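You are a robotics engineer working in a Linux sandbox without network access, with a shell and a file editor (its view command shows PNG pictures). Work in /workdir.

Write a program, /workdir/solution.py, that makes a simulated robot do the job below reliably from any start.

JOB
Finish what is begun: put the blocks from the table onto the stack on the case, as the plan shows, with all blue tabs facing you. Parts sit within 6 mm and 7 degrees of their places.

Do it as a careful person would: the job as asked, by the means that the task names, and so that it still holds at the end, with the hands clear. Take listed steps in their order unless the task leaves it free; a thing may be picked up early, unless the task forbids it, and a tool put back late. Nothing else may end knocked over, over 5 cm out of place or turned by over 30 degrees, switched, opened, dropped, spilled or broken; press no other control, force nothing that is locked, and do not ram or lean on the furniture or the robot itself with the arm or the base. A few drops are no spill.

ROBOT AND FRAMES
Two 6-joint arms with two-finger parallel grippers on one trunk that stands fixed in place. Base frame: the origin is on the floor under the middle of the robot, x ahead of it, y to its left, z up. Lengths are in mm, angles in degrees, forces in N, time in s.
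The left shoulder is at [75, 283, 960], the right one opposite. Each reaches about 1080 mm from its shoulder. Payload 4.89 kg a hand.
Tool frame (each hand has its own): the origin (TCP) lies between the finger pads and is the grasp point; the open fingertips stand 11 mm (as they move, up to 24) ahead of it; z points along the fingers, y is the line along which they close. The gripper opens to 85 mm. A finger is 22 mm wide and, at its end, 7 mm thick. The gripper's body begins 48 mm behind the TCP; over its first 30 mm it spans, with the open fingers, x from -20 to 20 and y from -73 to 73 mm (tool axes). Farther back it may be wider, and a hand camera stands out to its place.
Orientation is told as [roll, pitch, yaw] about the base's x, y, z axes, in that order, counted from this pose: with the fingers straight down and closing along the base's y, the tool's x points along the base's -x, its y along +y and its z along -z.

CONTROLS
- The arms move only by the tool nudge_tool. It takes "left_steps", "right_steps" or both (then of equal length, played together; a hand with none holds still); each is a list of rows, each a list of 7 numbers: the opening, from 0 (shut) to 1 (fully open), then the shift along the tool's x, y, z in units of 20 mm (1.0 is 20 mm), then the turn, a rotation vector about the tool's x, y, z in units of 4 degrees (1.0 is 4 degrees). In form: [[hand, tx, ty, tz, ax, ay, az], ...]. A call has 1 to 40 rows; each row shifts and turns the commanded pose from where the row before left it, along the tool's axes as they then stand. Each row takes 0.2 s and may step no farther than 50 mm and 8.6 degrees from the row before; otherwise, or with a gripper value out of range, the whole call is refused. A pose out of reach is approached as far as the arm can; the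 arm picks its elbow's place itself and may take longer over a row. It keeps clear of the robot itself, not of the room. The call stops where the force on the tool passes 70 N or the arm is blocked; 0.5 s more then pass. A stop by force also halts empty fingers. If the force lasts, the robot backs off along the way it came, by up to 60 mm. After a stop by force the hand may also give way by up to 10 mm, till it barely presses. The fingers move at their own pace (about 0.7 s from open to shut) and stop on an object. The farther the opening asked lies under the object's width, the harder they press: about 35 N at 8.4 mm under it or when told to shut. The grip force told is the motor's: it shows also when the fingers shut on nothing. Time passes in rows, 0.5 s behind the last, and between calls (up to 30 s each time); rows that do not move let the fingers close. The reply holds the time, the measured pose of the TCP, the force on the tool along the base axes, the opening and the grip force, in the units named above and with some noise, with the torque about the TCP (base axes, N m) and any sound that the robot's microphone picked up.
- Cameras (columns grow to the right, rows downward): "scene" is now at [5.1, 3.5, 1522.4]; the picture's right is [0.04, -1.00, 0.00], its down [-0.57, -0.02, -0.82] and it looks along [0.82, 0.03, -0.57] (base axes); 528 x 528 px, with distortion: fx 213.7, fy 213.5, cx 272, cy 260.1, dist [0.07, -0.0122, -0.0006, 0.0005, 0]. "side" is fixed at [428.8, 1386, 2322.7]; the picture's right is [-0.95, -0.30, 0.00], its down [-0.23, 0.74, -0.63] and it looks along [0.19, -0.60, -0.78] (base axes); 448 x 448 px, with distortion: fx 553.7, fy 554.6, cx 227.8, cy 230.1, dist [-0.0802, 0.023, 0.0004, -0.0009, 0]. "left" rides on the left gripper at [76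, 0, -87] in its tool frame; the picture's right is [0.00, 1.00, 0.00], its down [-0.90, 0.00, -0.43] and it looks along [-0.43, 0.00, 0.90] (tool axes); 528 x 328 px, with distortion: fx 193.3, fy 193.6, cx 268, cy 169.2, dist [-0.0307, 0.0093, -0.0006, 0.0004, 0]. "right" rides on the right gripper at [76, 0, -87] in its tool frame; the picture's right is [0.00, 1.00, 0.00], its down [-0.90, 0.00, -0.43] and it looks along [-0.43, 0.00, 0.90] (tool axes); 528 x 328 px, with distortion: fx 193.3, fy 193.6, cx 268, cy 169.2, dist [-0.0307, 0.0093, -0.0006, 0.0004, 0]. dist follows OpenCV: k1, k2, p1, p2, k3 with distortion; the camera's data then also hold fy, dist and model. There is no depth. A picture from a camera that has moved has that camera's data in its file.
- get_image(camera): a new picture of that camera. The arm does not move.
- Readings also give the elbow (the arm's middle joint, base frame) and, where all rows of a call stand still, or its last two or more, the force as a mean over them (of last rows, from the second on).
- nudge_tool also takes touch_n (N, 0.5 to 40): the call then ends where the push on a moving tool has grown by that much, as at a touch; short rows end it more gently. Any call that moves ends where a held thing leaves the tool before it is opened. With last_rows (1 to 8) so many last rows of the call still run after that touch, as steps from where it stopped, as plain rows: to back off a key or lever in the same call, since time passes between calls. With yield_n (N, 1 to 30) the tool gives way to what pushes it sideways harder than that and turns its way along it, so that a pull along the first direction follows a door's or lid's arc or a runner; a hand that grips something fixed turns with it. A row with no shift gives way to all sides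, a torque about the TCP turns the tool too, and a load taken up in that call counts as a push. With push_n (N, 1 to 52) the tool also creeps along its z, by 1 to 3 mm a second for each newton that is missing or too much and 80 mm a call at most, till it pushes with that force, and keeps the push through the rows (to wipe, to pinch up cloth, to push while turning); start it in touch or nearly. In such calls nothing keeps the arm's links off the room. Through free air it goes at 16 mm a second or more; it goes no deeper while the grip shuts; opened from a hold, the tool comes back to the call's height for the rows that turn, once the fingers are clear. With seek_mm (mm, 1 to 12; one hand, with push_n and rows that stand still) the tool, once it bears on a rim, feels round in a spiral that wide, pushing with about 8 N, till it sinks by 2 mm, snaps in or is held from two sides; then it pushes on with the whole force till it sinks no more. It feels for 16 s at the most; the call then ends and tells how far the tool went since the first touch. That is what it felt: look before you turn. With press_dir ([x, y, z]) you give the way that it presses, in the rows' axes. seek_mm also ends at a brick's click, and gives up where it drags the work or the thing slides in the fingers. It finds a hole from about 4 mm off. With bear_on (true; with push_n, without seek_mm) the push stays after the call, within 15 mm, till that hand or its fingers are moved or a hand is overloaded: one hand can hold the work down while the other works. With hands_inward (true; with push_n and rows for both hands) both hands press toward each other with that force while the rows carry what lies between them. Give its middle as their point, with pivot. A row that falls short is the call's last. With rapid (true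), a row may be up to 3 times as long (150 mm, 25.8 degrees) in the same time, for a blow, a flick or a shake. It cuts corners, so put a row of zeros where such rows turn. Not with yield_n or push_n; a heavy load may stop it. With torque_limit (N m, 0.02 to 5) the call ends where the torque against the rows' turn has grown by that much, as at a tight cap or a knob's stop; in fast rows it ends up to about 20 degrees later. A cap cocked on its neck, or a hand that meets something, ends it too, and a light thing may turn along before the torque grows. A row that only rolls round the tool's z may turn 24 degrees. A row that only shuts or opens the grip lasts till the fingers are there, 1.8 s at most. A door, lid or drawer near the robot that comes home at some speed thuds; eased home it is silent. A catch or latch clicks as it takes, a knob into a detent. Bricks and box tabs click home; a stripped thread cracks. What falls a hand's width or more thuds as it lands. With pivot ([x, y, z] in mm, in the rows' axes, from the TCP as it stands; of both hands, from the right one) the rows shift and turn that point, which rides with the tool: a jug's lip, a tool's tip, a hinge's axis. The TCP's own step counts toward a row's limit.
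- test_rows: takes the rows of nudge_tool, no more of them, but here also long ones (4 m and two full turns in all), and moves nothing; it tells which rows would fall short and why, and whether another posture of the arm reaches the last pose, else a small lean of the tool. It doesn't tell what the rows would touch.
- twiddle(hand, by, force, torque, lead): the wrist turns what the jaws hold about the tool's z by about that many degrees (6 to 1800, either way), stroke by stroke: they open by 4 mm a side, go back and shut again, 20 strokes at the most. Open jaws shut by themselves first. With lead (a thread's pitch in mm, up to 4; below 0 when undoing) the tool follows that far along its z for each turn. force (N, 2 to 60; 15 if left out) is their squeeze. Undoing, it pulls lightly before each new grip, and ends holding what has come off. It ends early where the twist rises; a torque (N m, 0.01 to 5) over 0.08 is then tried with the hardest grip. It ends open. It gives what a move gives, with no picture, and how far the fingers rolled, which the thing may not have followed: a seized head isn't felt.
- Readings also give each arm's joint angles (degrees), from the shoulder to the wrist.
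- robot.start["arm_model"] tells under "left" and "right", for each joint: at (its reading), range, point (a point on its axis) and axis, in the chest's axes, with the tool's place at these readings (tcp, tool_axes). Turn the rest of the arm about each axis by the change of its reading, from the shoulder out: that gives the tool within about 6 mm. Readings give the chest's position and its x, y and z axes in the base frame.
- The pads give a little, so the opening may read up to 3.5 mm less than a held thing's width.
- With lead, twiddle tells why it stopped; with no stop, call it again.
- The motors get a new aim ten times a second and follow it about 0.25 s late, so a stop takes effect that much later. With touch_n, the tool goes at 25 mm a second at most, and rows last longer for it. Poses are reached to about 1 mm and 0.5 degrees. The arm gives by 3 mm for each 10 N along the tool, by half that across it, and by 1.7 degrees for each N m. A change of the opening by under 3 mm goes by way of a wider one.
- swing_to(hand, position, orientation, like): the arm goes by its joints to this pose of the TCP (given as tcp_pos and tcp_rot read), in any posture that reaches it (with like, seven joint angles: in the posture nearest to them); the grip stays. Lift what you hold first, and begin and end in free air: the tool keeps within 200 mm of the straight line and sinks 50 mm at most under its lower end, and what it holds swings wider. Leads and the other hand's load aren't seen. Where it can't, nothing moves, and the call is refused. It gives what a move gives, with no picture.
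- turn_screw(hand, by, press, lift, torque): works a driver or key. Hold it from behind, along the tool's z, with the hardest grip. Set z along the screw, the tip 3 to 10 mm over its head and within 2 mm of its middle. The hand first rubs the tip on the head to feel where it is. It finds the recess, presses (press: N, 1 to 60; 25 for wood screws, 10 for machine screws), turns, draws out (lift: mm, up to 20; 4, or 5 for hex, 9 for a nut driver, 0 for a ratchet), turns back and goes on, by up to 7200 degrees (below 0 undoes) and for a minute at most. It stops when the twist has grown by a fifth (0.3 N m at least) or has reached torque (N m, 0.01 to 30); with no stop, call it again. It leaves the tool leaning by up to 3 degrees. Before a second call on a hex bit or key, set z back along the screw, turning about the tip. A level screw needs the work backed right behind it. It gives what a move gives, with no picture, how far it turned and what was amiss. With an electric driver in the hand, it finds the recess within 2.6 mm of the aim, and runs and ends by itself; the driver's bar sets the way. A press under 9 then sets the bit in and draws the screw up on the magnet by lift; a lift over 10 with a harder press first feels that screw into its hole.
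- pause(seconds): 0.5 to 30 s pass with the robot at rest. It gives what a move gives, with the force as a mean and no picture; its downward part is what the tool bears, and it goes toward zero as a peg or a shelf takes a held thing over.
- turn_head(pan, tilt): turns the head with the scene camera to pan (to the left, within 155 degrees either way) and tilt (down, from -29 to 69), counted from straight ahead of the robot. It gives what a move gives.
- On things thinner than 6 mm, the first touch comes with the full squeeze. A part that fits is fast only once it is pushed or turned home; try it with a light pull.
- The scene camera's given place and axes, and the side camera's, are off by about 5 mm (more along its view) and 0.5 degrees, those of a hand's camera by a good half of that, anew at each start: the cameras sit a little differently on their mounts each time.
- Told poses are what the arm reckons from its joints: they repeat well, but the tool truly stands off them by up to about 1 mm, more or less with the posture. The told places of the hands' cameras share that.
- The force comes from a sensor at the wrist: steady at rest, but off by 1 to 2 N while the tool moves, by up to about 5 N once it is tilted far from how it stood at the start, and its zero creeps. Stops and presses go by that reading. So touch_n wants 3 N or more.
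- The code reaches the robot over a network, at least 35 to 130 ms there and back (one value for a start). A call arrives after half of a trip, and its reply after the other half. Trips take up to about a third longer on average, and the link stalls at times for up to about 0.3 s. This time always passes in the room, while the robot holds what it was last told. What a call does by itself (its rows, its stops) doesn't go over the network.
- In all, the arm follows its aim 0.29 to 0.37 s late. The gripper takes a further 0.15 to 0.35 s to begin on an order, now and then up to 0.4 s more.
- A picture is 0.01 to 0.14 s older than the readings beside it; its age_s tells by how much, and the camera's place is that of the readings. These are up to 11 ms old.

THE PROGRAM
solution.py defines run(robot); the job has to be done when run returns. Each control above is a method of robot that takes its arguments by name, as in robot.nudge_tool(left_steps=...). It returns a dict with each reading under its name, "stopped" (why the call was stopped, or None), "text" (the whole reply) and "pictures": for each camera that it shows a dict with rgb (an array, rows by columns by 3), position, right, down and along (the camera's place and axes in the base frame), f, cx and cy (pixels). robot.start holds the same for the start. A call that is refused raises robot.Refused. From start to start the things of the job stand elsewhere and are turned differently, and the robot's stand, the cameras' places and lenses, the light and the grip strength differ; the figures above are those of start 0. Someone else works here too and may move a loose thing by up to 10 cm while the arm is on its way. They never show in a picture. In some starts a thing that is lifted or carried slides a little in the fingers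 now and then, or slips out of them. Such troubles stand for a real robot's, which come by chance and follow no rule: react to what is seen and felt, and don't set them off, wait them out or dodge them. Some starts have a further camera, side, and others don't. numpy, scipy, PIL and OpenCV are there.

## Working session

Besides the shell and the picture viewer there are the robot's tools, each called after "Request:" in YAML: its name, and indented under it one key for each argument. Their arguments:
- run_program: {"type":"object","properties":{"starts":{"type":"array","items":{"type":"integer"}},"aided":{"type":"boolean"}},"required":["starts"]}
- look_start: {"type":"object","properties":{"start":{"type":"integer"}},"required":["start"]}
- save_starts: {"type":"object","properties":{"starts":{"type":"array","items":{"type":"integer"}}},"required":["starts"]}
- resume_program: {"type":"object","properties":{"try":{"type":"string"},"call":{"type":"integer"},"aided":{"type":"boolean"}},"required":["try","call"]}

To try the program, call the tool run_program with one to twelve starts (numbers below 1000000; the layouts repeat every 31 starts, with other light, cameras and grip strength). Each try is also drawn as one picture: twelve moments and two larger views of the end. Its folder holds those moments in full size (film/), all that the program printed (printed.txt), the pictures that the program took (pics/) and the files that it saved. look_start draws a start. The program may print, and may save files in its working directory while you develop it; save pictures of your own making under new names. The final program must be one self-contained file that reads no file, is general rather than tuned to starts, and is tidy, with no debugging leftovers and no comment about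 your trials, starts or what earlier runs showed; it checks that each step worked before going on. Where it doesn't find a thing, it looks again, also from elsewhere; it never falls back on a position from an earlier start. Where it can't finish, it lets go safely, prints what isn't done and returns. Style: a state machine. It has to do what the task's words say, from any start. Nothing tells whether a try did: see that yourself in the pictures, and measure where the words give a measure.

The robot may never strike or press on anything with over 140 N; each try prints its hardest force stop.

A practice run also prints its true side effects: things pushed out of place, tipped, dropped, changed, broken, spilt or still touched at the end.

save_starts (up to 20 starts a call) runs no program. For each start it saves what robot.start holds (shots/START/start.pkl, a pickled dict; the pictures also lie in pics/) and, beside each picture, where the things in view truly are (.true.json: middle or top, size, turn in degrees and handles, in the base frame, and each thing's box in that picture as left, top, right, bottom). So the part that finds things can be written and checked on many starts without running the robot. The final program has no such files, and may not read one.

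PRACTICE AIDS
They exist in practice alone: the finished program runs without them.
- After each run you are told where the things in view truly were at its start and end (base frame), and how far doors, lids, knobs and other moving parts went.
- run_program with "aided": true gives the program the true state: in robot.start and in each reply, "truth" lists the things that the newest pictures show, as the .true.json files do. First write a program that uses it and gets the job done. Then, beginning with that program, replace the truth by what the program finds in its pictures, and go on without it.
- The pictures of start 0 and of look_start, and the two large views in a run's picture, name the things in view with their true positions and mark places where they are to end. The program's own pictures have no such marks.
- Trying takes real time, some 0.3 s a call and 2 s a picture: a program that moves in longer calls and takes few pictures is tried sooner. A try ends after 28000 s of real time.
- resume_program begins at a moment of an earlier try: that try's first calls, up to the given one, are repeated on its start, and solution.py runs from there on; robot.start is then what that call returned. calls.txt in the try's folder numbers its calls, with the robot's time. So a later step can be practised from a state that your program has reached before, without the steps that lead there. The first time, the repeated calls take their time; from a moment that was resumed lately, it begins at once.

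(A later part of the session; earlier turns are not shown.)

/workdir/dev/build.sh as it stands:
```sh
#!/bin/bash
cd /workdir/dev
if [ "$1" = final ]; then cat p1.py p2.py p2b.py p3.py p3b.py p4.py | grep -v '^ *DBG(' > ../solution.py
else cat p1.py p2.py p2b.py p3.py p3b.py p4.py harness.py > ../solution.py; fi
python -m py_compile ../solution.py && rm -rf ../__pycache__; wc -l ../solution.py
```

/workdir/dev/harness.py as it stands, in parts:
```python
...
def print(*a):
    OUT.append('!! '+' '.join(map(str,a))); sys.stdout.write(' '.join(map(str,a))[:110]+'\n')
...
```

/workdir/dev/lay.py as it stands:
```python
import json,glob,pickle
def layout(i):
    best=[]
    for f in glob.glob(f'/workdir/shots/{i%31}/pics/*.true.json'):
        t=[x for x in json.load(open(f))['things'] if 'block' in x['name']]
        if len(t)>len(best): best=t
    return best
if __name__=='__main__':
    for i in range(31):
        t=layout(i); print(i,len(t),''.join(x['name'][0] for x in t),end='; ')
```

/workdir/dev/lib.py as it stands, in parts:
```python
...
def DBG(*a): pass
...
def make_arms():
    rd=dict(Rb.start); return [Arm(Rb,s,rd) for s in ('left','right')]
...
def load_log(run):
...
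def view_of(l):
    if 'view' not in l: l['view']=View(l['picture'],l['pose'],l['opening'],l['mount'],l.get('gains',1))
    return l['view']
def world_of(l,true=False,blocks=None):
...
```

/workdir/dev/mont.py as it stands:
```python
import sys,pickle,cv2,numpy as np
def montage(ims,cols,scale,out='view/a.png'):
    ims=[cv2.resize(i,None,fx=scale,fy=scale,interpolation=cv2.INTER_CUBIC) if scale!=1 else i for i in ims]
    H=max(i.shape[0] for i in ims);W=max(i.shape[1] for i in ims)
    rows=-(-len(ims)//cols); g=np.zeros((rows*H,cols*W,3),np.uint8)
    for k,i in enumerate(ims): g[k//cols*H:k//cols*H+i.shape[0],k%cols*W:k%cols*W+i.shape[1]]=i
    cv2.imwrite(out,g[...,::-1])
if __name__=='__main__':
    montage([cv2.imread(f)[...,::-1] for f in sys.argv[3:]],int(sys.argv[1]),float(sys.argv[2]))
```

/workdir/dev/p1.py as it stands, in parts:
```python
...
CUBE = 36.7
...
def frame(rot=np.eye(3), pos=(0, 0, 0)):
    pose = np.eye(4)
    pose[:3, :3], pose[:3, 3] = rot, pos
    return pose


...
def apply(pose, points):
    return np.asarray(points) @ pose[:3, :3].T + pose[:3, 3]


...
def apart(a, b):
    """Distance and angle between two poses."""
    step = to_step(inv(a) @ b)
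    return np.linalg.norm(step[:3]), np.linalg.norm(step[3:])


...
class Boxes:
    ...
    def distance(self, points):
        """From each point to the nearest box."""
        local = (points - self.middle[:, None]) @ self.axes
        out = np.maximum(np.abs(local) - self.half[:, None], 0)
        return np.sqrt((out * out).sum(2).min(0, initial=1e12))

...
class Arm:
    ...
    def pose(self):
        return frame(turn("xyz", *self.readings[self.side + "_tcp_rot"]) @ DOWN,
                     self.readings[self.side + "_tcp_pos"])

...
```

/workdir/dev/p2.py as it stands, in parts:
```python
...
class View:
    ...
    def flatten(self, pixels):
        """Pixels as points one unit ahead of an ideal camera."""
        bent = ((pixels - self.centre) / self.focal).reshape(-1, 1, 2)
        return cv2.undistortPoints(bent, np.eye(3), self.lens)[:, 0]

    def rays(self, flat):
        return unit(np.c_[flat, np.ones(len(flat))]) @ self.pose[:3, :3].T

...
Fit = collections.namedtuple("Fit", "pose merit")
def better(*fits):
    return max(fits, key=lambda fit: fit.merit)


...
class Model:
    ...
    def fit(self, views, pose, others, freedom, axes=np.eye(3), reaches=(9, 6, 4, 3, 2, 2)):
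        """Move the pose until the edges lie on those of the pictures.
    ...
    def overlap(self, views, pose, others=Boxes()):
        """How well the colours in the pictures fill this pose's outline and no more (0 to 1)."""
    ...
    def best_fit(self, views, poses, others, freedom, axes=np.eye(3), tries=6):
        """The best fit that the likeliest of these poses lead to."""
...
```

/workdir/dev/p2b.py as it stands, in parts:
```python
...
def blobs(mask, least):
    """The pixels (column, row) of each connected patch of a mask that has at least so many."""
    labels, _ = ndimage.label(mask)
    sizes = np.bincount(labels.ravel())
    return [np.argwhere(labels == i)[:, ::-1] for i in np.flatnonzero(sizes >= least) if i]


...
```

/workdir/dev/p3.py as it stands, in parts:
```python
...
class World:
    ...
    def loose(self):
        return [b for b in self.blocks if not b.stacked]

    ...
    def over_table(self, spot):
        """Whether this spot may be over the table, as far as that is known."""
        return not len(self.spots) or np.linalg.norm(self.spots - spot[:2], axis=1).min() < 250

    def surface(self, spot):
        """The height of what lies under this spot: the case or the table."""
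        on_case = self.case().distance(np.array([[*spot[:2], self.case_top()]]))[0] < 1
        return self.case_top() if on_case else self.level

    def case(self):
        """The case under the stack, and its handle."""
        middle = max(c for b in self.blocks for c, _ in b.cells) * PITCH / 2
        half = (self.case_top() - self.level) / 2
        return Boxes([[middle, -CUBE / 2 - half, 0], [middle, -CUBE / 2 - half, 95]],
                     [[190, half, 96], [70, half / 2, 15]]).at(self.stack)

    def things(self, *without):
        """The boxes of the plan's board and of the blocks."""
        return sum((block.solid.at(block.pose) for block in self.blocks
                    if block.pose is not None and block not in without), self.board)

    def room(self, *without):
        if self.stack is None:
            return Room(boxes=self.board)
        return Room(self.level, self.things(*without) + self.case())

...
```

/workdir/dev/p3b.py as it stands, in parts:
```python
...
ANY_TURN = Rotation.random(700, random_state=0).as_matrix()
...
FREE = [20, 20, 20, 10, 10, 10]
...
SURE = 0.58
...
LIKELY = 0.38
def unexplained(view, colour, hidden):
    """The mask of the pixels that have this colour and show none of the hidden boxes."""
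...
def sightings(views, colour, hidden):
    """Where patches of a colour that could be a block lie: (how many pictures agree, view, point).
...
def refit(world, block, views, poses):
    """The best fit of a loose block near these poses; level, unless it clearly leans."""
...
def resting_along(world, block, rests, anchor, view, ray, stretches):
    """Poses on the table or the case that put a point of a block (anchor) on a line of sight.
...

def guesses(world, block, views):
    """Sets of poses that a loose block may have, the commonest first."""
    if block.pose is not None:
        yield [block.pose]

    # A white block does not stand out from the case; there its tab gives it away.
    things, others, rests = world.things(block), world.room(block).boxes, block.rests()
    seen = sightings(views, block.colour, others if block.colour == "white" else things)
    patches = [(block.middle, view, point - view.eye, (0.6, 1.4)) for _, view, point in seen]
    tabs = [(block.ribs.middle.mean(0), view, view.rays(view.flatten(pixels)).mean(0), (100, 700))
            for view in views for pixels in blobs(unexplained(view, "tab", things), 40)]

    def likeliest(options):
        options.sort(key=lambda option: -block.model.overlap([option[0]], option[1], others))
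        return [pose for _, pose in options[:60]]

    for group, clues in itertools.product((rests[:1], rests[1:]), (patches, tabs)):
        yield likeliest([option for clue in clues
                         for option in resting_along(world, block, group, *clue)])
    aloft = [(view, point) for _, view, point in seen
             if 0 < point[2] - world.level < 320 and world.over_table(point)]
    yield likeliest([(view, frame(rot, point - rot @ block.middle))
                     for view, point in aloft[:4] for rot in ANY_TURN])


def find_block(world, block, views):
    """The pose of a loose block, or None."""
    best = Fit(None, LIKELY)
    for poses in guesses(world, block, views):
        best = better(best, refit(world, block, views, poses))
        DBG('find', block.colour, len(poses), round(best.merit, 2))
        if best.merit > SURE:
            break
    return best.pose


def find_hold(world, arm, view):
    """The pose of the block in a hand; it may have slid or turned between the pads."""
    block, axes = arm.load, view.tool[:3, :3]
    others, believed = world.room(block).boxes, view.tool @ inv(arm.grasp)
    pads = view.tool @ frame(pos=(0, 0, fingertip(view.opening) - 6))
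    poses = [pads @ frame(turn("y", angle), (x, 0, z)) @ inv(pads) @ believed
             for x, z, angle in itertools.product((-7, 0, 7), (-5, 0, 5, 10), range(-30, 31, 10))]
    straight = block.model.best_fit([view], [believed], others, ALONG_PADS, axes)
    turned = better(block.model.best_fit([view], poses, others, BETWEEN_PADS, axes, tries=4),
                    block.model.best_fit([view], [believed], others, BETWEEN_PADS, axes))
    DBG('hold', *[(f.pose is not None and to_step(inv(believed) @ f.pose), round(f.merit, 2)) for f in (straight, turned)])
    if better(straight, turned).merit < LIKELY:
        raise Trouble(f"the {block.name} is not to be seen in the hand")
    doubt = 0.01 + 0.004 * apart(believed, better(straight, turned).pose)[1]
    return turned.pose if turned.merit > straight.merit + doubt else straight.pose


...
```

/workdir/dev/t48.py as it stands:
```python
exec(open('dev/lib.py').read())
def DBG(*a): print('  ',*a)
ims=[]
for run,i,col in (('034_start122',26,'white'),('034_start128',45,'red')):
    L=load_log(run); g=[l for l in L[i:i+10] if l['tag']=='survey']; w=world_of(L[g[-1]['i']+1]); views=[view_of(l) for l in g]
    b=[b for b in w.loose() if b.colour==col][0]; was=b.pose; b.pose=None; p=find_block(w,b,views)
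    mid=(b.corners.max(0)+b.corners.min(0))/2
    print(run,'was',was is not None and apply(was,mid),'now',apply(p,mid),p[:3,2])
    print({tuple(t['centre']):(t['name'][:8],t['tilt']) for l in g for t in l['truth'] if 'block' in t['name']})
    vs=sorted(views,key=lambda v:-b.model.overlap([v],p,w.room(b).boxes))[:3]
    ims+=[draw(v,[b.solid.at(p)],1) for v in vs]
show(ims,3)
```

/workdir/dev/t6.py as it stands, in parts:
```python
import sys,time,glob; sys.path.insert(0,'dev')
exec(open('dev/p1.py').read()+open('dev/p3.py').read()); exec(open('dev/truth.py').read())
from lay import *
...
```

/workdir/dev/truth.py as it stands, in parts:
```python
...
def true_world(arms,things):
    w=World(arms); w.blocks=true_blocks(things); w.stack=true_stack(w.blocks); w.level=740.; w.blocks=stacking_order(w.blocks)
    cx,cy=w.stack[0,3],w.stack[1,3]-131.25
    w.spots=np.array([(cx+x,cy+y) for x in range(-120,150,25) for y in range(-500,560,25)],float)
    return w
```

View /workdir/view/a.png

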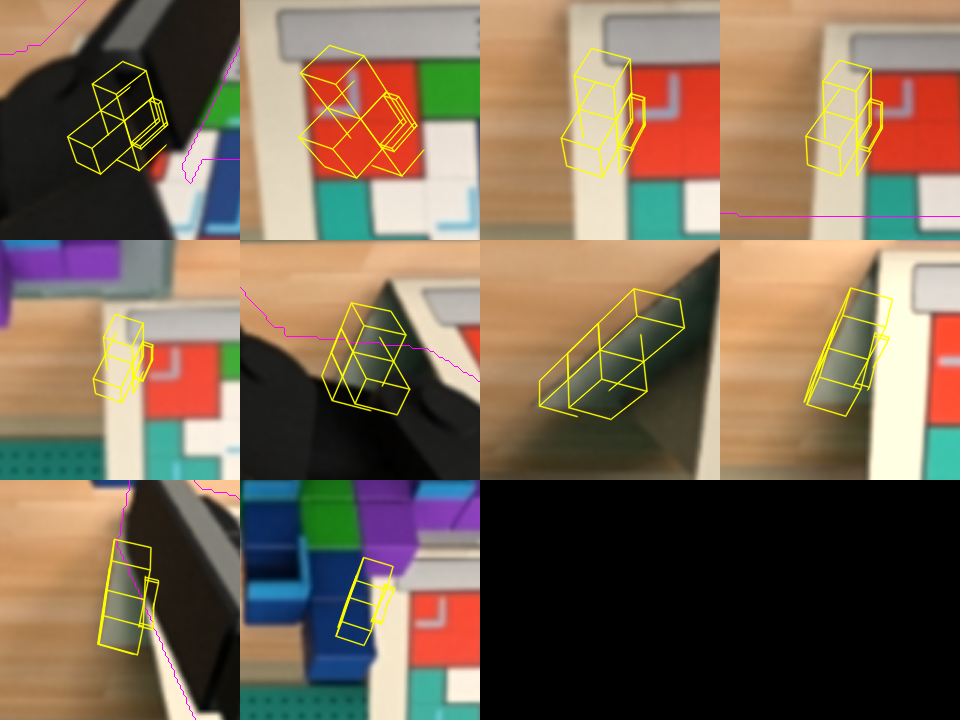

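```bash
cd /workdir; python - <<'E'
p='dev/p3b.py'; s=open(p).read()
s=s.replace('''    def likeliest(options):
        options.sort(''','''    def likeliest(options):
        options = [(view, pose) for view, pose in options if world.possible(block, pose)]
        options.sort(''')
s=s.replace('''        yield likeliest([option for clue in clues
                         for option in resting_along(world, block, group, *clue)])''','''        yield likeliest(option for clue in clues
                        for option in resting_along(world, block, group, *clue))''')
s=s.replace('''    aloft = [(view, point) for _, view, point in seen
             if 0 < point[2] - world.level < 320 and world.over_table(point)]
    yield likeliest([(view, frame(rot, point - rot @ block.middle))
                     for view, point in aloft[:4] for rot in ANY_TURN])''','''    aloft = [(view, point) for _, view, point in seen
             if 0 < point[2] - world.level < 320 and world.over_table(point)]
    yield likeliest((view, frame(rot, point - rot @ block.middle))
                    for view, point in aloft[:4] for rot in ANY_TURN)''')
s=s.replace('''        best = better(best, refit(world, block, views, poses))
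''','''        fit = refit(world, block, views, poses)
        if fit.merit > best.merit and world.possible(block, fit.pose):
            best = fit
''')
open(p,'w').write(s)
p='dev/p3.py'; s=open(p).read()
s=s.replace('''    def surface(self, spot):''','''    def possible(self, block, pose):
        """Whether a block at this pose is sunk neither into the table nor into the case."""
        cubes = apply(pose, block.cubes)
        height = cubes[:, 2].min() - self.level if len(self.spots) else np.inf
        return min(height, self.case().distance(cubes).min()) > CUBE / 8

    def surface(self, spot):''')
open(p,'w').write(s)
E
python dev/t48.py 2>&1 | grep -v '^{' | tail -20
```

```text
   find white 60 0.38
   find white 0 0.38
   find white 60 0.38
   find white 0 0.38
   find white 60 0.38
Traceback (most recent call last):
  File "/workdir/dev/t48.py", line 8, in <module>
    print(run,'was',was is not None and apply(was,mid),'now',apply(p,mid),p[:3,2])
                                                             ~~~~~^^^^^^^
  File "<string>", line 74, in apply
TypeError: 'NoneType' object is not subscriptable
```

```bash
cd /workdir; sed -i "s/(('034_start122',26,'white'),('034_start128',45,'red'))/(('034_start128',45,'red'),('034_start128',56,'red'))/" dev/t48.py; python dev/t48.py 2>&1 | grep -v '^{' | tail -20
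python - <<'E'
exec(open('dev/lib.py').read())
arms=make_arms(); d=[]
for i in range(31):
    w=true_world(arms,layout(i)); d.append(round(min(w.case().distance(apply(b.pose,b.cubes)).min() for b in w.loose())))
print(d)
import json
print([t for t in json.load(open(glob.glob('shots/0/pics/*scene*.true.json')[0])) if 'case' in str(t)][:1])
E
```

```text
   find red 44 0.38
   find red 60 0.38
   find red 60 0.38
   find red 60 0.39
   find red 60 0.48
034_start128 was [ 673.23 -267.46  807.44] now [ 664.34 -246.1   794.72] [ 0.75 -0.02 -0.66]
   find red 11 0.38
   find red 24 0.38
   find red 60 0.38
   find red 60 0.38
   find red 60 0.38
034_start128 was [ 656.69 -202.    749.18] now [ 657.   -204.28  751.88] [ 0.62 -0.14 -0.77]
[33, 37, 91, 61, 41, 51, 56, 39, 45, 45, 62, 44, 49, 100, 71, 39, 49, 37, 47, 61, 52, 43, 37, 49, 40, 70, 64, 63, 59, 41, 54]
[]
```

```bash
cd /workdir; cat > dev/t50.py <<'E'
exec(open('dev/lib.py').read())
L=load_log('034_start128')
print([(l['i'],l['tag'][:3]) for l in L[44:85]])
j=[l['i'] for l in L if l['tag']=='approach' and l['i']>60][0]
T=[b for b in world_of(L[j]).loose() if b.colour=='red'][0].pose
for i in (45,56):
    g=[l for l in L[i:i+8+2*(i==45)] if l['tag']=='survey']; w=world_of(L[j]); views=[view_of(l) for l in g]
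    b=[b for b in w.loose() if b.colour=='red'][0]; b.pose=None; o=w.room(b).boxes
    M=frame(pos=b.middle)
    print('true merit',b.model.best_fit(views,[T],o,FREE).merit,'possible',w.possible(b,T),apply(T,b.middle))
    print([(round(float(v),1),p.round()) for v,_,p in sightings(views,'red',w.things(b))[:6]])
    t0=time.time(); poses=list(guesses(w,b,views))[-1]; print(time.time()-t0)
    poses.sort(key=lambda p:-b.model.overlap(views,p,o))
    for p in poses[:12]:
        f=b.model.best_fit(views,[p],o,FREE); f2=b.model.best_fit(views,[f.pose],o,FREE)
        print(np.round(apart(p@M,T@M)),round(b.model.overlap(views,p,o),2),'->',np.round(apart(f.pose@M,T@M)),round(f.merit,2),'->',np.round(apart(f2.pose@M,T@M)),round(f2.merit,2))
E
python dev/t50.py
```

```text
[(44, 'lif'), (45, 'sur'), (46, 'sur'), (47, 'sur'), (48, 'sur'), (49, 'sur'), (50, 'sur'), (51, 'sur'), (52, 'sur'), (53, 'sur'), (54, 'sur'), (55, 'app'), (56, 'sur'), (57, 'sur'), (58, 'sur'), (59, 'sur'), (60, 'sur'), (61, 'sur'), (62, 'sur'), (63, 'sur'), (64, 'sur'), (65, 'sur'), (66, 'sur'), (67, 'sur'), (68, 'sur'), (69, 'sur'), (70, 'sur'), (71, 'sur'), (72, 'sur'), (73, 'sur'), (74, 'app'), (75, 'lif'), (76, 'lay'), (77, 'lay'), (78, 'app'), (79, 'lif'), (80, 'car'), (81, 'low'), (82, 'low'), (83, 'rel'), (84, 'app')]
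true merit 0.7523327897108949 possible True [ 665.38 -256.8   804.76]
[(5.0, array([ 668., -220.,  840.])), (5.0, array([ 668., -246.,  795.])), (5.0, array([ 693., -262.,  803.])), (4.0, array([ 670., -249.,  828.])), (3.0, array([ 710., -273.,  790.]))]
9.894444227218628
[ 28. 167.] 0.6 -> [ 31. 164.] 0.39 -> [ 28. 165.] 0.37
[ 14. 177.] 0.55 -> [ 19. 180.] 0.48 -> [ 19. 180.] 0.48
[25. 22.] 0.53 -> [1. 1.] 0.75 -> [1. 1.] 0.75
[ 28. 172.] 0.52 -> [ 29. 178.] 0.32 -> [ 27. 172.] 0.37
[ 25. 166.] 0.51 -> [ 41. 176.] 0.33 -> [ 50. 175.] 0.37
[ 25. 148.] 0.51 -> [ 30. 155.] 0.33 -> [ 43. 167.] 0.36
[ 28. 178.] 0.49 -> [ 24. 179.] 0.33 -> [ 21. 179.] 0.31
[ 25. 115.] 0.49 -> [ 17. 123.] 0.35 -> [  9. 127.] 0.36
[ 28. 171.] 0.49 -> [ 22. 177.] 0.33 -> [ 19. 179.] 0.31
[ 25. 164.] 0.49 -> [ 16. 170.] 0.34 -> [ 11. 172.] 0.34
[ 25. 167.] 0.49 -> [ 23. 159.] 0.3 -> [ 28. 156.] 0.31
[25. 26.] 0.48 -> [1. 1.] 0.75 -> [1. 1.] 0.75
true merit 0.8002453305166044 possible True [ 665.38 -256.8   804.76]
[(1.0, array([ 668., -221.,  778.]))]
2.047739267349243
[ 45. 153.] 0.66 -> [ 55. 165.] 0.52 -> [ 66. 169.] 0.56
[ 45. 166.] 0.63 -> [ 37. 168.] 0.49 -> [ 33. 169.] 0.5
[ 45. 178.] 0.61 -> [ 50. 177.] 0.4 -> [ 51. 170.] 0.5
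[45. 85.] 0.61 -> [51. 85.] 0.41 -> [54. 84.] 0.41
[ 45. 157.] 0.61 -> [ 49. 159.] 0.44 -> [ 50. 159.] 0.44
[45. 92.] 0.6 -> [38. 87.] 0.39 -> [40. 86.] 0.42
[ 45. 172.] 0.6 -> [ 41. 167.] 0.34 -> [ 36. 167.] 0.37
[ 45. 159.] 0.6 -> [ 51. 164.] 0.4 -> [ 53. 166.] 0.42
[45. 78.] 0.6 -> [48. 81.] 0.42 -> [49. 82.] 0.43
[45. 84.] 0.6 -> [49. 84.] 0.41 -> [50. 85.] 0.4
[ 45. 176.] 0.59 -> [ 43. 174.] 0.42 -> [ 41. 173.] 0.43
[ 45. 142.] 0.59 -> [ 49. 141.] 0.45 -> [ 49. 138.] 0.47
```

```bash
cd /workdir; python - <<'E'
p='dev/p3b.py'; s=open(p).read()
old=s[s.index("def guesses("):s.index("def find_hold(")]
new='''def loose_fits(world, block, views):
    """Fits of a loose block, those for the commonest ways to lie first."""
    if block.pose is not None:
        yield refit(world, block, views, [block.pose])

    # A white block does not stand out from the case; there its tab gives it away.
    things, others, rests = world.things(block), world.room(block).boxes, block.rests()
    seen = sightings(views, block.colour, others if block.colour == "white" else things)
    patches = [(block.middle, view, point - view.eye, (0.6, 1.4)) for _, view, point in seen]
    tabs = [(block.ribs.middle.mean(0), view, view.rays(view.flatten(pixels)).mean(0), (100, 700))
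            for view in views for pixels in blobs(unexplained(view, "tab", things), 40)]

    def likeliest(options):
        options = [(view, pose) for view, pose in options if world.possible(block, pose)]
        options.sort(key=lambda option: -block.model.overlap([option[0]], option[1], others))
        return [pose for _, pose in options[:60]]

    for group, clues in itertools.product((rests[:1], rests[1:]), (patches, tabs)):
        options = (option for clue in clues for option in resting_along(world, block, group, *clue))
        yield refit(world, block, views, likeliest(options))

    aloft = [(view, point) for _, view, point in seen
             if 0 < point[2] - world.level < 320 and world.over_table(point)]
    options = ((view, frame(rot, point - rot @ block.middle))
               for view, point in aloft[:4] for rot in ANY_TURN)
    yield block.model.best_fit(views, likeliest(options), others, FREE, tries=24)


def find_block(world, block, views):
    """The pose of a loose block, or None."""
    best = Fit(None, LIKELY)
    for fit in loose_fits(world, block, views):
        if fit.merit > best.merit and world.possible(block, fit.pose):
            best = fit
        DBG('find', block.colour, round(fit.merit, 2), round(best.merit, 2))
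        if best.merit > SURE:
            break
    return best.pose


'''
s=s.replace(old,new)
open(p,'w').write(s)
E
(OMP_NUM_THREADS=1 timeout 570 python dev/t47.py 038 034 033 032 031 026)
```

```text
026_start118 0 A 2 4 2 3 3 2 1 25s
026_start119 0 A 2 2 1 2 3 3 4 27s
026_start1204 0 A 3 3 3 4 4 3 2 27s
026_start1214 0 A 2 1 2 2 2 2 2 24s
026_start129 0 A 3 5 4 4 2 3 3 58s
026_start620030 0 A 2 2 2 1 3 3 4 25s
031_start930008 0 A pink:NONE(was none) 2 4 4 40s
032_start930007 0 A 3 3 3 2 2 2 2 28s
032_start930008 0 A 2 1 2 1 4 3 3 30s
032_start930009 0 A 4 3 3 4 2 2 1 26s
033_start1204 0 A 3 3 3 4 4 3 3 27s
033_start620030 0 A 2 2 2 1 3 3 4 23s
034_start121 0 A 2 2 2 1 2 2 2 25s
034_start121 25 A 1 1 2 2 orange:13 44s
034_start121 66 A 2 2 8s
034_start122 0 A 3 3 2 3 3 4 2 25s
034_start122 26 A white:NONE 2 3 4 4 3 38s
034_start123 0 A 3 3 4 3 2 2 4 22s
034_start123 39 A teal:11 2 3 8s
034_start123 50 A teal:10 2 3 7s
034_start125 0 A 4 3 4 4 2 5 2 23s
034_start125 29 A 4 4 3 1 2 16s
034_start126 0 A 3 3 3 4 3 5 2 22s
034_start126 28 A 4 5 3 2 3 14s
034_start126 40 A 5 4 3 2 3 14s
034_start128 0 A 5 3 3 2 4 3 3 21s
034_start128 45 A 3 4 26s
034_start128 56 A red:32 orange:10 9s
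034_start130 0 A 2 4 2 3 2 2 2 20s
034_start130 17 A 1 4 1 5 1 1 1 23s
034_start131 0 A 2 2 2 3 1 2 2 21s
034_start131 36 A 3 1 2 2 12s
038_start961005 0 A 2 2 1 4 4 3 19s
038_start961005 19 A 3 2 0 4 4 4 23s
038_start961005 30 A 2 1 0 3 3 2 16s
```

```bash
cd /workdir; dev/build.sh
```

```text
1816 ../solution.py
```

Request:
resume_program:
  try: "037_start961005"
  call: 93
  aided: true

```text
start 961005: the program ran to its end; ended at 801 s after 396 calls; force stops 0; side effects: none; picture: runs/039_start961005/film.png
truly, at the start (base frame, mm): square block middle [793.0, -113.0, 857.0], turned -90.0 degrees; l-shaped block middle [793.0, -19.0, 857.0], turned -90.0 degrees; l-shaped block middle [794.0, 93.0, 857.0], turned -90.0 degrees; zigzag block middle [702.0, 316.0, 765.0], turned 86.0 degrees; zigzag block middle [899.0, 281.0, 765.0], turned -114.0 degrees; t-shaped block middle [747.0, 444.0, 765.0], turned -76.0 degrees; l-shaped block middle [884.0, 414.0, 765.0], turned -175.0 degrees; t-shaped block middle [800.0, -278.0, 765.0], turned 125.0 degrees; l-shaped block middle [940.0, -437.0, 765.0], turned -4.0 degrees; straight block middle [668.0, -309.0, 765.0], turned -79.0 degrees
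truly, at the end (base frame, mm): square block middle [794.0, -113.0, 857.0], turned -90.0 degrees; l-shaped block middle [794.0, -19.0, 857.0], turned -90.0 degrees; l-shaped block middle [794.0, 93.0, 857.0], turned -90.0 degrees; zigzag block middle [795.0, 76.0, 913.0], turned -90.0 degrees; zigzag block middle [794.0, 1.0, 913.0], turned -90.0 degrees; t-shaped block middle [794.0, -75.0, 913.0], turned -90.0 degrees; l-shaped block middle [795.0, 113.0, 913.0], turned -90.0 degrees; t-shaped block middle [792.0, -113.0, 950.0], turned -90.0 degrees; l-shaped block middle [795.0, -56.0, 968.0], turned -89.0 degrees; straight block middle [797.0, 75.0, 987.0], turned -91.0 degrees
the yellow block of column 2, row 3 has slid in the fingers
The stack stands as the plan shows.
```

View /workdir/runs/039_start961005/film.png

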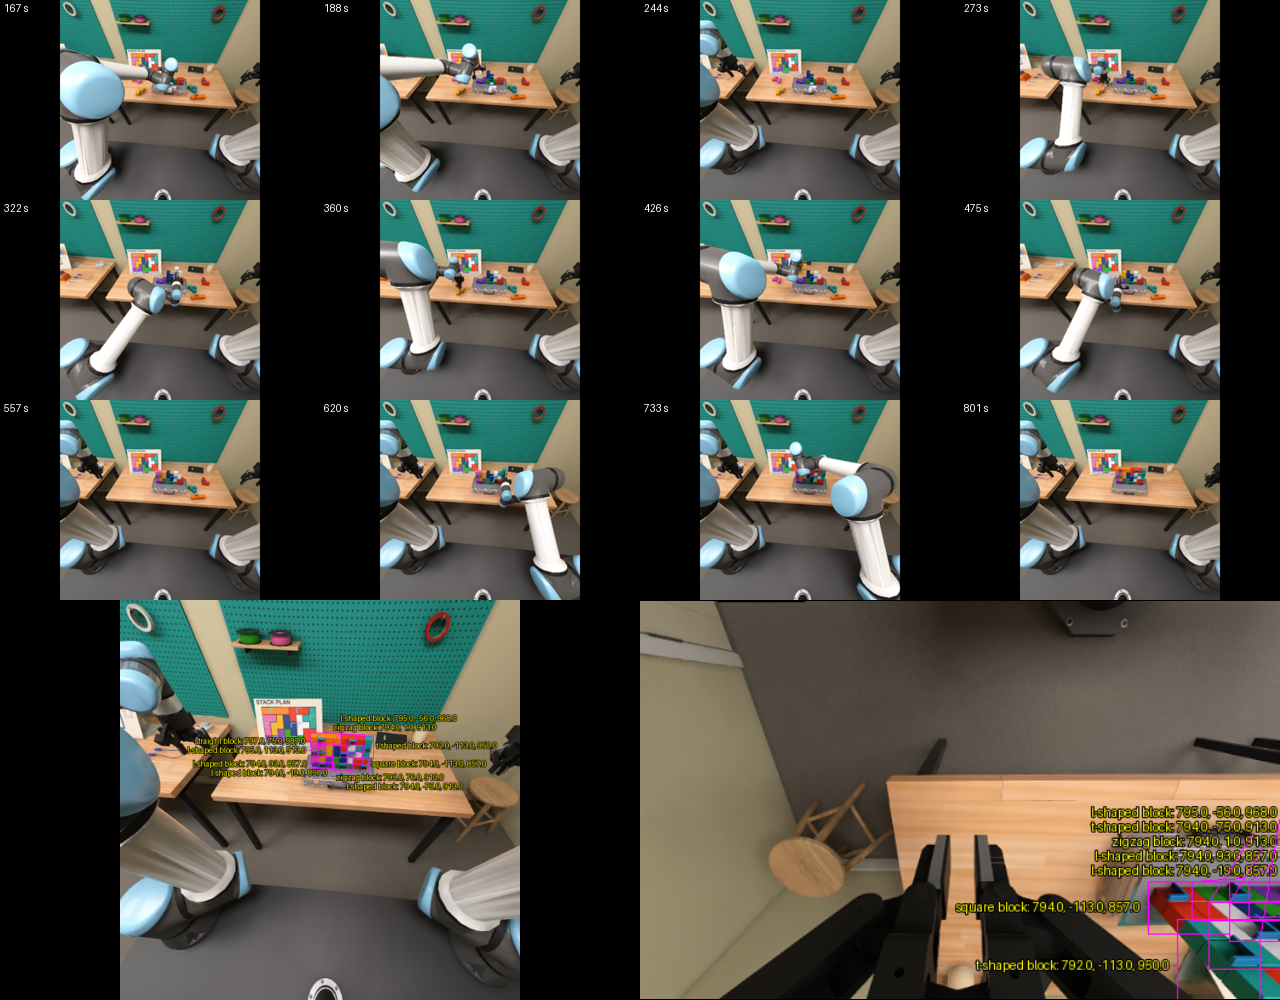

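```bash
cd /workdir; grep -v '^    pic\|^    check\|^    track' runs/039_start961005/out.txt | head -50 | cut -c1-170; cat dev/p1.py | sed -n 1,104p
```

```text
survey t=169.2 
    find white 0.45 0.45
    find white 0.77 0.77
    find yellow 0.73 0.73
    find pink 0.66 0.66
    find teal 0.69 0.69
    find red 0.62 0.62
    find orange 0.65 0.65
choose t=210.4 
approach t=210.4 white left 62.0
    sight white [ 0.5  0.9 -0.5  0.  -0.   0.1] 0.85
take t=250.2 white left 62.0
    nudge 251.9 [672.1, -12.3, 891.9] [0.3, 0.2, 0.6] 62.3  
    nudge 254.5 [672.2, -12.2, 857.2] [0.2, 0.1, 0.6] 62.3  
    nudge 256.7 [672.1, -12.2, 857.1] [0.6, 0.3, 0.4] 36.9  
lift t=257.8 white left 62.0
    hold (([ 0. , -0.2, -1. ,  0. , -0. ,  0. ]), (0.61)) (([-0. ,  0.6,  0.5,  2.1, -0. ,  0. ]), (0.68))
lay t=261.9 white left 62.0
    hold (([-0.1,  0.4, -0.6, -0. , -0. , -0. ]), (0.71)) (([-0. ,  0.3, -2.8, -4.2, -0. , -0. ]), (0.73))
    nudge 275.4 [812.8, 283.9, 780.3] [0.3, 0.6, 0.5] 36.9 stopped in row 9 (left hand): the force on the tool changed by as much as was asked; the commanded pose now lie
    sight white [ 0.7 -0.7 -1.1  0.  -0.   0.1] 0.86
choose t=281.7 white left 62.0
approach t=281.7 white left 18.0
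    sight white [-0.5  0.5 -1.  -0.  -0.  -0. ] 0.81
take t=286.6 white left 18.0
    nudge 288.3 [865.1, 280.7, 834.8] [0.6, -0.1, 0.4] 17.7  
    nudge 290.9 [865.0, 280.8, 800.9] [0.6, 1.0, 2.8] 17.7  
    nudge 292.9 [865.1, 280.5, 801.0] [0.9, -0.3, 3.6] 4.3  
lift t=294.0 white left 18.0
    hold (([-0.3, -0.1,  0.5,  0. ,  0. , -0. ]), (0.8)) (([-0.2, -0.1,  0.4,  0. ,  0.1, -0. ]), (0.8))
carry t=298.1 white left 18.0
    hold (([ 0. ,  0.2,  0. ,  0. ,  0. , -0. ]), (0.83)) (([-0.1,  0.2,  0.1,  0. , -0.3, -0. ]), (0.84))
erect t=307.4 white left 18.0
lower t=310.4 white left 18.0
    hold (([ 0.4,  0.1, -4.2,  0. ,  0. , -0. ]), (0.76)) (([ 0.2,  0.1, -3.9, -0. ,  0.9, -0. ]), (0.8))
    hold (([-0.1, -0.1,  0.4, -0. ,  0. ,  0. ]), (0.76)) (([-0.7, -0.2,  1.4, -0. ,  0.3,  0. ]), (0.77))
    hold (([-0.4, -0.1,  0.8, -0. ,  0. ,  0. ]), (0.78)) (([-0.5, -0.1,  0.9, -0. ,  0.3,  0. ]), (0.79))
seat t=335.9 white left 18.0
    nudge 337.4 [755.2, -58.7, 933.0] [0.0, -0.4, -1.8] 4.3  
    nudge 338.8 [755.4, -58.8, 929.9] [-0.1, -0.9, -1.8] 4.3  
    nudge 340.2 [755.4, -58.8, 930.0] [-0.3, -0.6, -1.3] 4.3  
    nudge 343.7 [755.4, -58.8, 929.9] [-0.6, -0.8, -2.0] 4.3  
    nudge 347.2 [755.2, -58.7, 928.8] [-0.4, -0.8, -1.8] 4.3  
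    nudge 350.7 [755.1, -58.6, 928.3] [-0.9, -0.7, 1.6] 4.3  
release t=350.7 white left 18.0
choose t=355.2 white left 18.0
approach t=355.2 yellow left 18.0
    sight yellow [ 0.8 -1.6 -0.6 -0.   0.   0. ] 0.85
take t=360.9 yellow left 18.0
    nudge 362.6 [685.7, 302.2, 834.8] [0.4, -0.4, 1.1] 18.0  
"""Finish the stack of blocks on the case, as the plan on the board shows.

A state machine (class Job) reads the plan, finds the blocks with the hand cameras,
takes each one by its tab, stands it up and lowers it into its place.  A block that
is out of reach or does not lie tab up is first laid down again.

Units are mm, degrees and N; poses are 4x4 matrices in the base frame.  A block's
frame sits in the middle of its tab's cube: x to the plan's right, y to the plan's
top, z out along the tab.  The stack's frame has the same axes and sits in the
plan's lower left cell.
"""
import collections
import functools
import itertools

import cv2
import numpy as np
from scipy import ndimage
from scipy.linalg import block_diag
from scipy.sparse.csgraph import dijkstra
from scipy.spatial import ConvexHull
from scipy.spatial.transform import Rotation

# The blocks: cubes on a grid, one of them with an angled rib (the tab) on its face.
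PITCH = 37.5
CUBE = 36.7
PLAY = PITCH - CUBE
RIB_HEIGHT = 13.3
RIB_THICK = 4.2
RIB_OUT = 17.6
RIB_END = 17.5

# The hand, in the tool frame.
FULL_OPEN = 85.0
FINGER_WIDTH = 22.0
CAMERA_MOUNT = np.array([[0.0, -0.9028, -0.4301, 76.0],
                         [1.0, 0.0, 0.0, 0.0],
                         [0.0, -0.4301, 0.9028, -87.0],
                         [0.0, 0.0, 0.0, 1.0]])
DOWN = np.diag([-1.0, 1.0, -1.0])
UP = np.array([0.0, 0.0, 1.0])

# The fingertips aim so far into the face of a lying block, to get the whole rib between
# them, and stay so far from the face of a standing one.
TIP_MARGIN = 1.3

# Distances kept while handling a block.
HOVER = 45.0
LIFT = 45.0
BACK_OFF = 45.0


class Trouble(Exception):
    """A step did not have the result it should have."""


# ---------------------------------------------------------------- geometry

def frame(rot=np.eye(3), pos=(0, 0, 0)):
    pose = np.eye(4)
    pose[:3, :3], pose[:3, 3] = rot, pos
    return pose


def turn(axes, *angles):
    return Rotation.from_euler(axes, np.squeeze(angles), degrees=True).as_matrix()


def inv(pose):
    return np.linalg.inv(pose)


def apply(pose, points):
    return np.asarray(points) @ pose[:3, :3].T + pose[:3, 3]


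def shifted(pose, by):
    return frame(pose[:3, :3], pose[:3, 3] + by)


def unit(v):
    return v / np.maximum(np.linalg.norm(v, axis=-1, keepdims=True), 1e-9)


def to_step(pose):
    """A pose as six numbers: shift and rotation vector."""
    return np.r_[pose[:3, 3], Rotation.from_matrix(pose[:3, :3]).as_rotvec(degrees=True)]


def from_step(step):
    return frame(Rotation.from_rotvec(step[3:], degrees=True).as_matrix(), step[:3])


def apart(a, b):
    """Distance and angle between two poses."""
    step = to_step(inv(a) @ b)
    return np.linalg.norm(step[:3]), np.linalg.norm(step[3:])


def near(a, b, mm, degrees):
    distance, angle = apart(a, b)
    return distance <= mm and angle <= degrees
```

```bash
cd /workdir; dev/build.sh final; cp solution.py dev/final_040.py; awk 'length>100' solution.py; grep -n 'DBG\|pickle\|open(' solution.py; python -m pyflakes solution.py 2>&1 | head; python - <<'E'
import ast,re
s=open('solution.py').read(); t=ast.parse(s)
names=[n.name for n in ast.walk(t) if isinstance(n,(ast.FunctionDef,ast.ClassDef))]+[x.id for n in t.body if isinstance(n,ast.Assign) for x in n.targets if isinstance(x,ast.Name)]
print([n for n in names if len(re.findall(r'\b'+n+r'\b',s))<2])
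E
cat dev/err.py
```

```text
1755 ../solution.py
python3.13: No module named pyflakes
['__len__', '__add__']
import numpy as np
OFF=np.array([-112.5,-18.75,93.75,75,0,-75,112.5,-112.5,-56.25,75])
def err(name,cx,cy,s):
    p=np.array(s.split(),float).reshape(10,2); e=np.hypot(p[:,0]-cx-.5,p[:,1]-cy-OFF); print(name,'worst',e.max().round(1),'mm, block',e.argmax())
```

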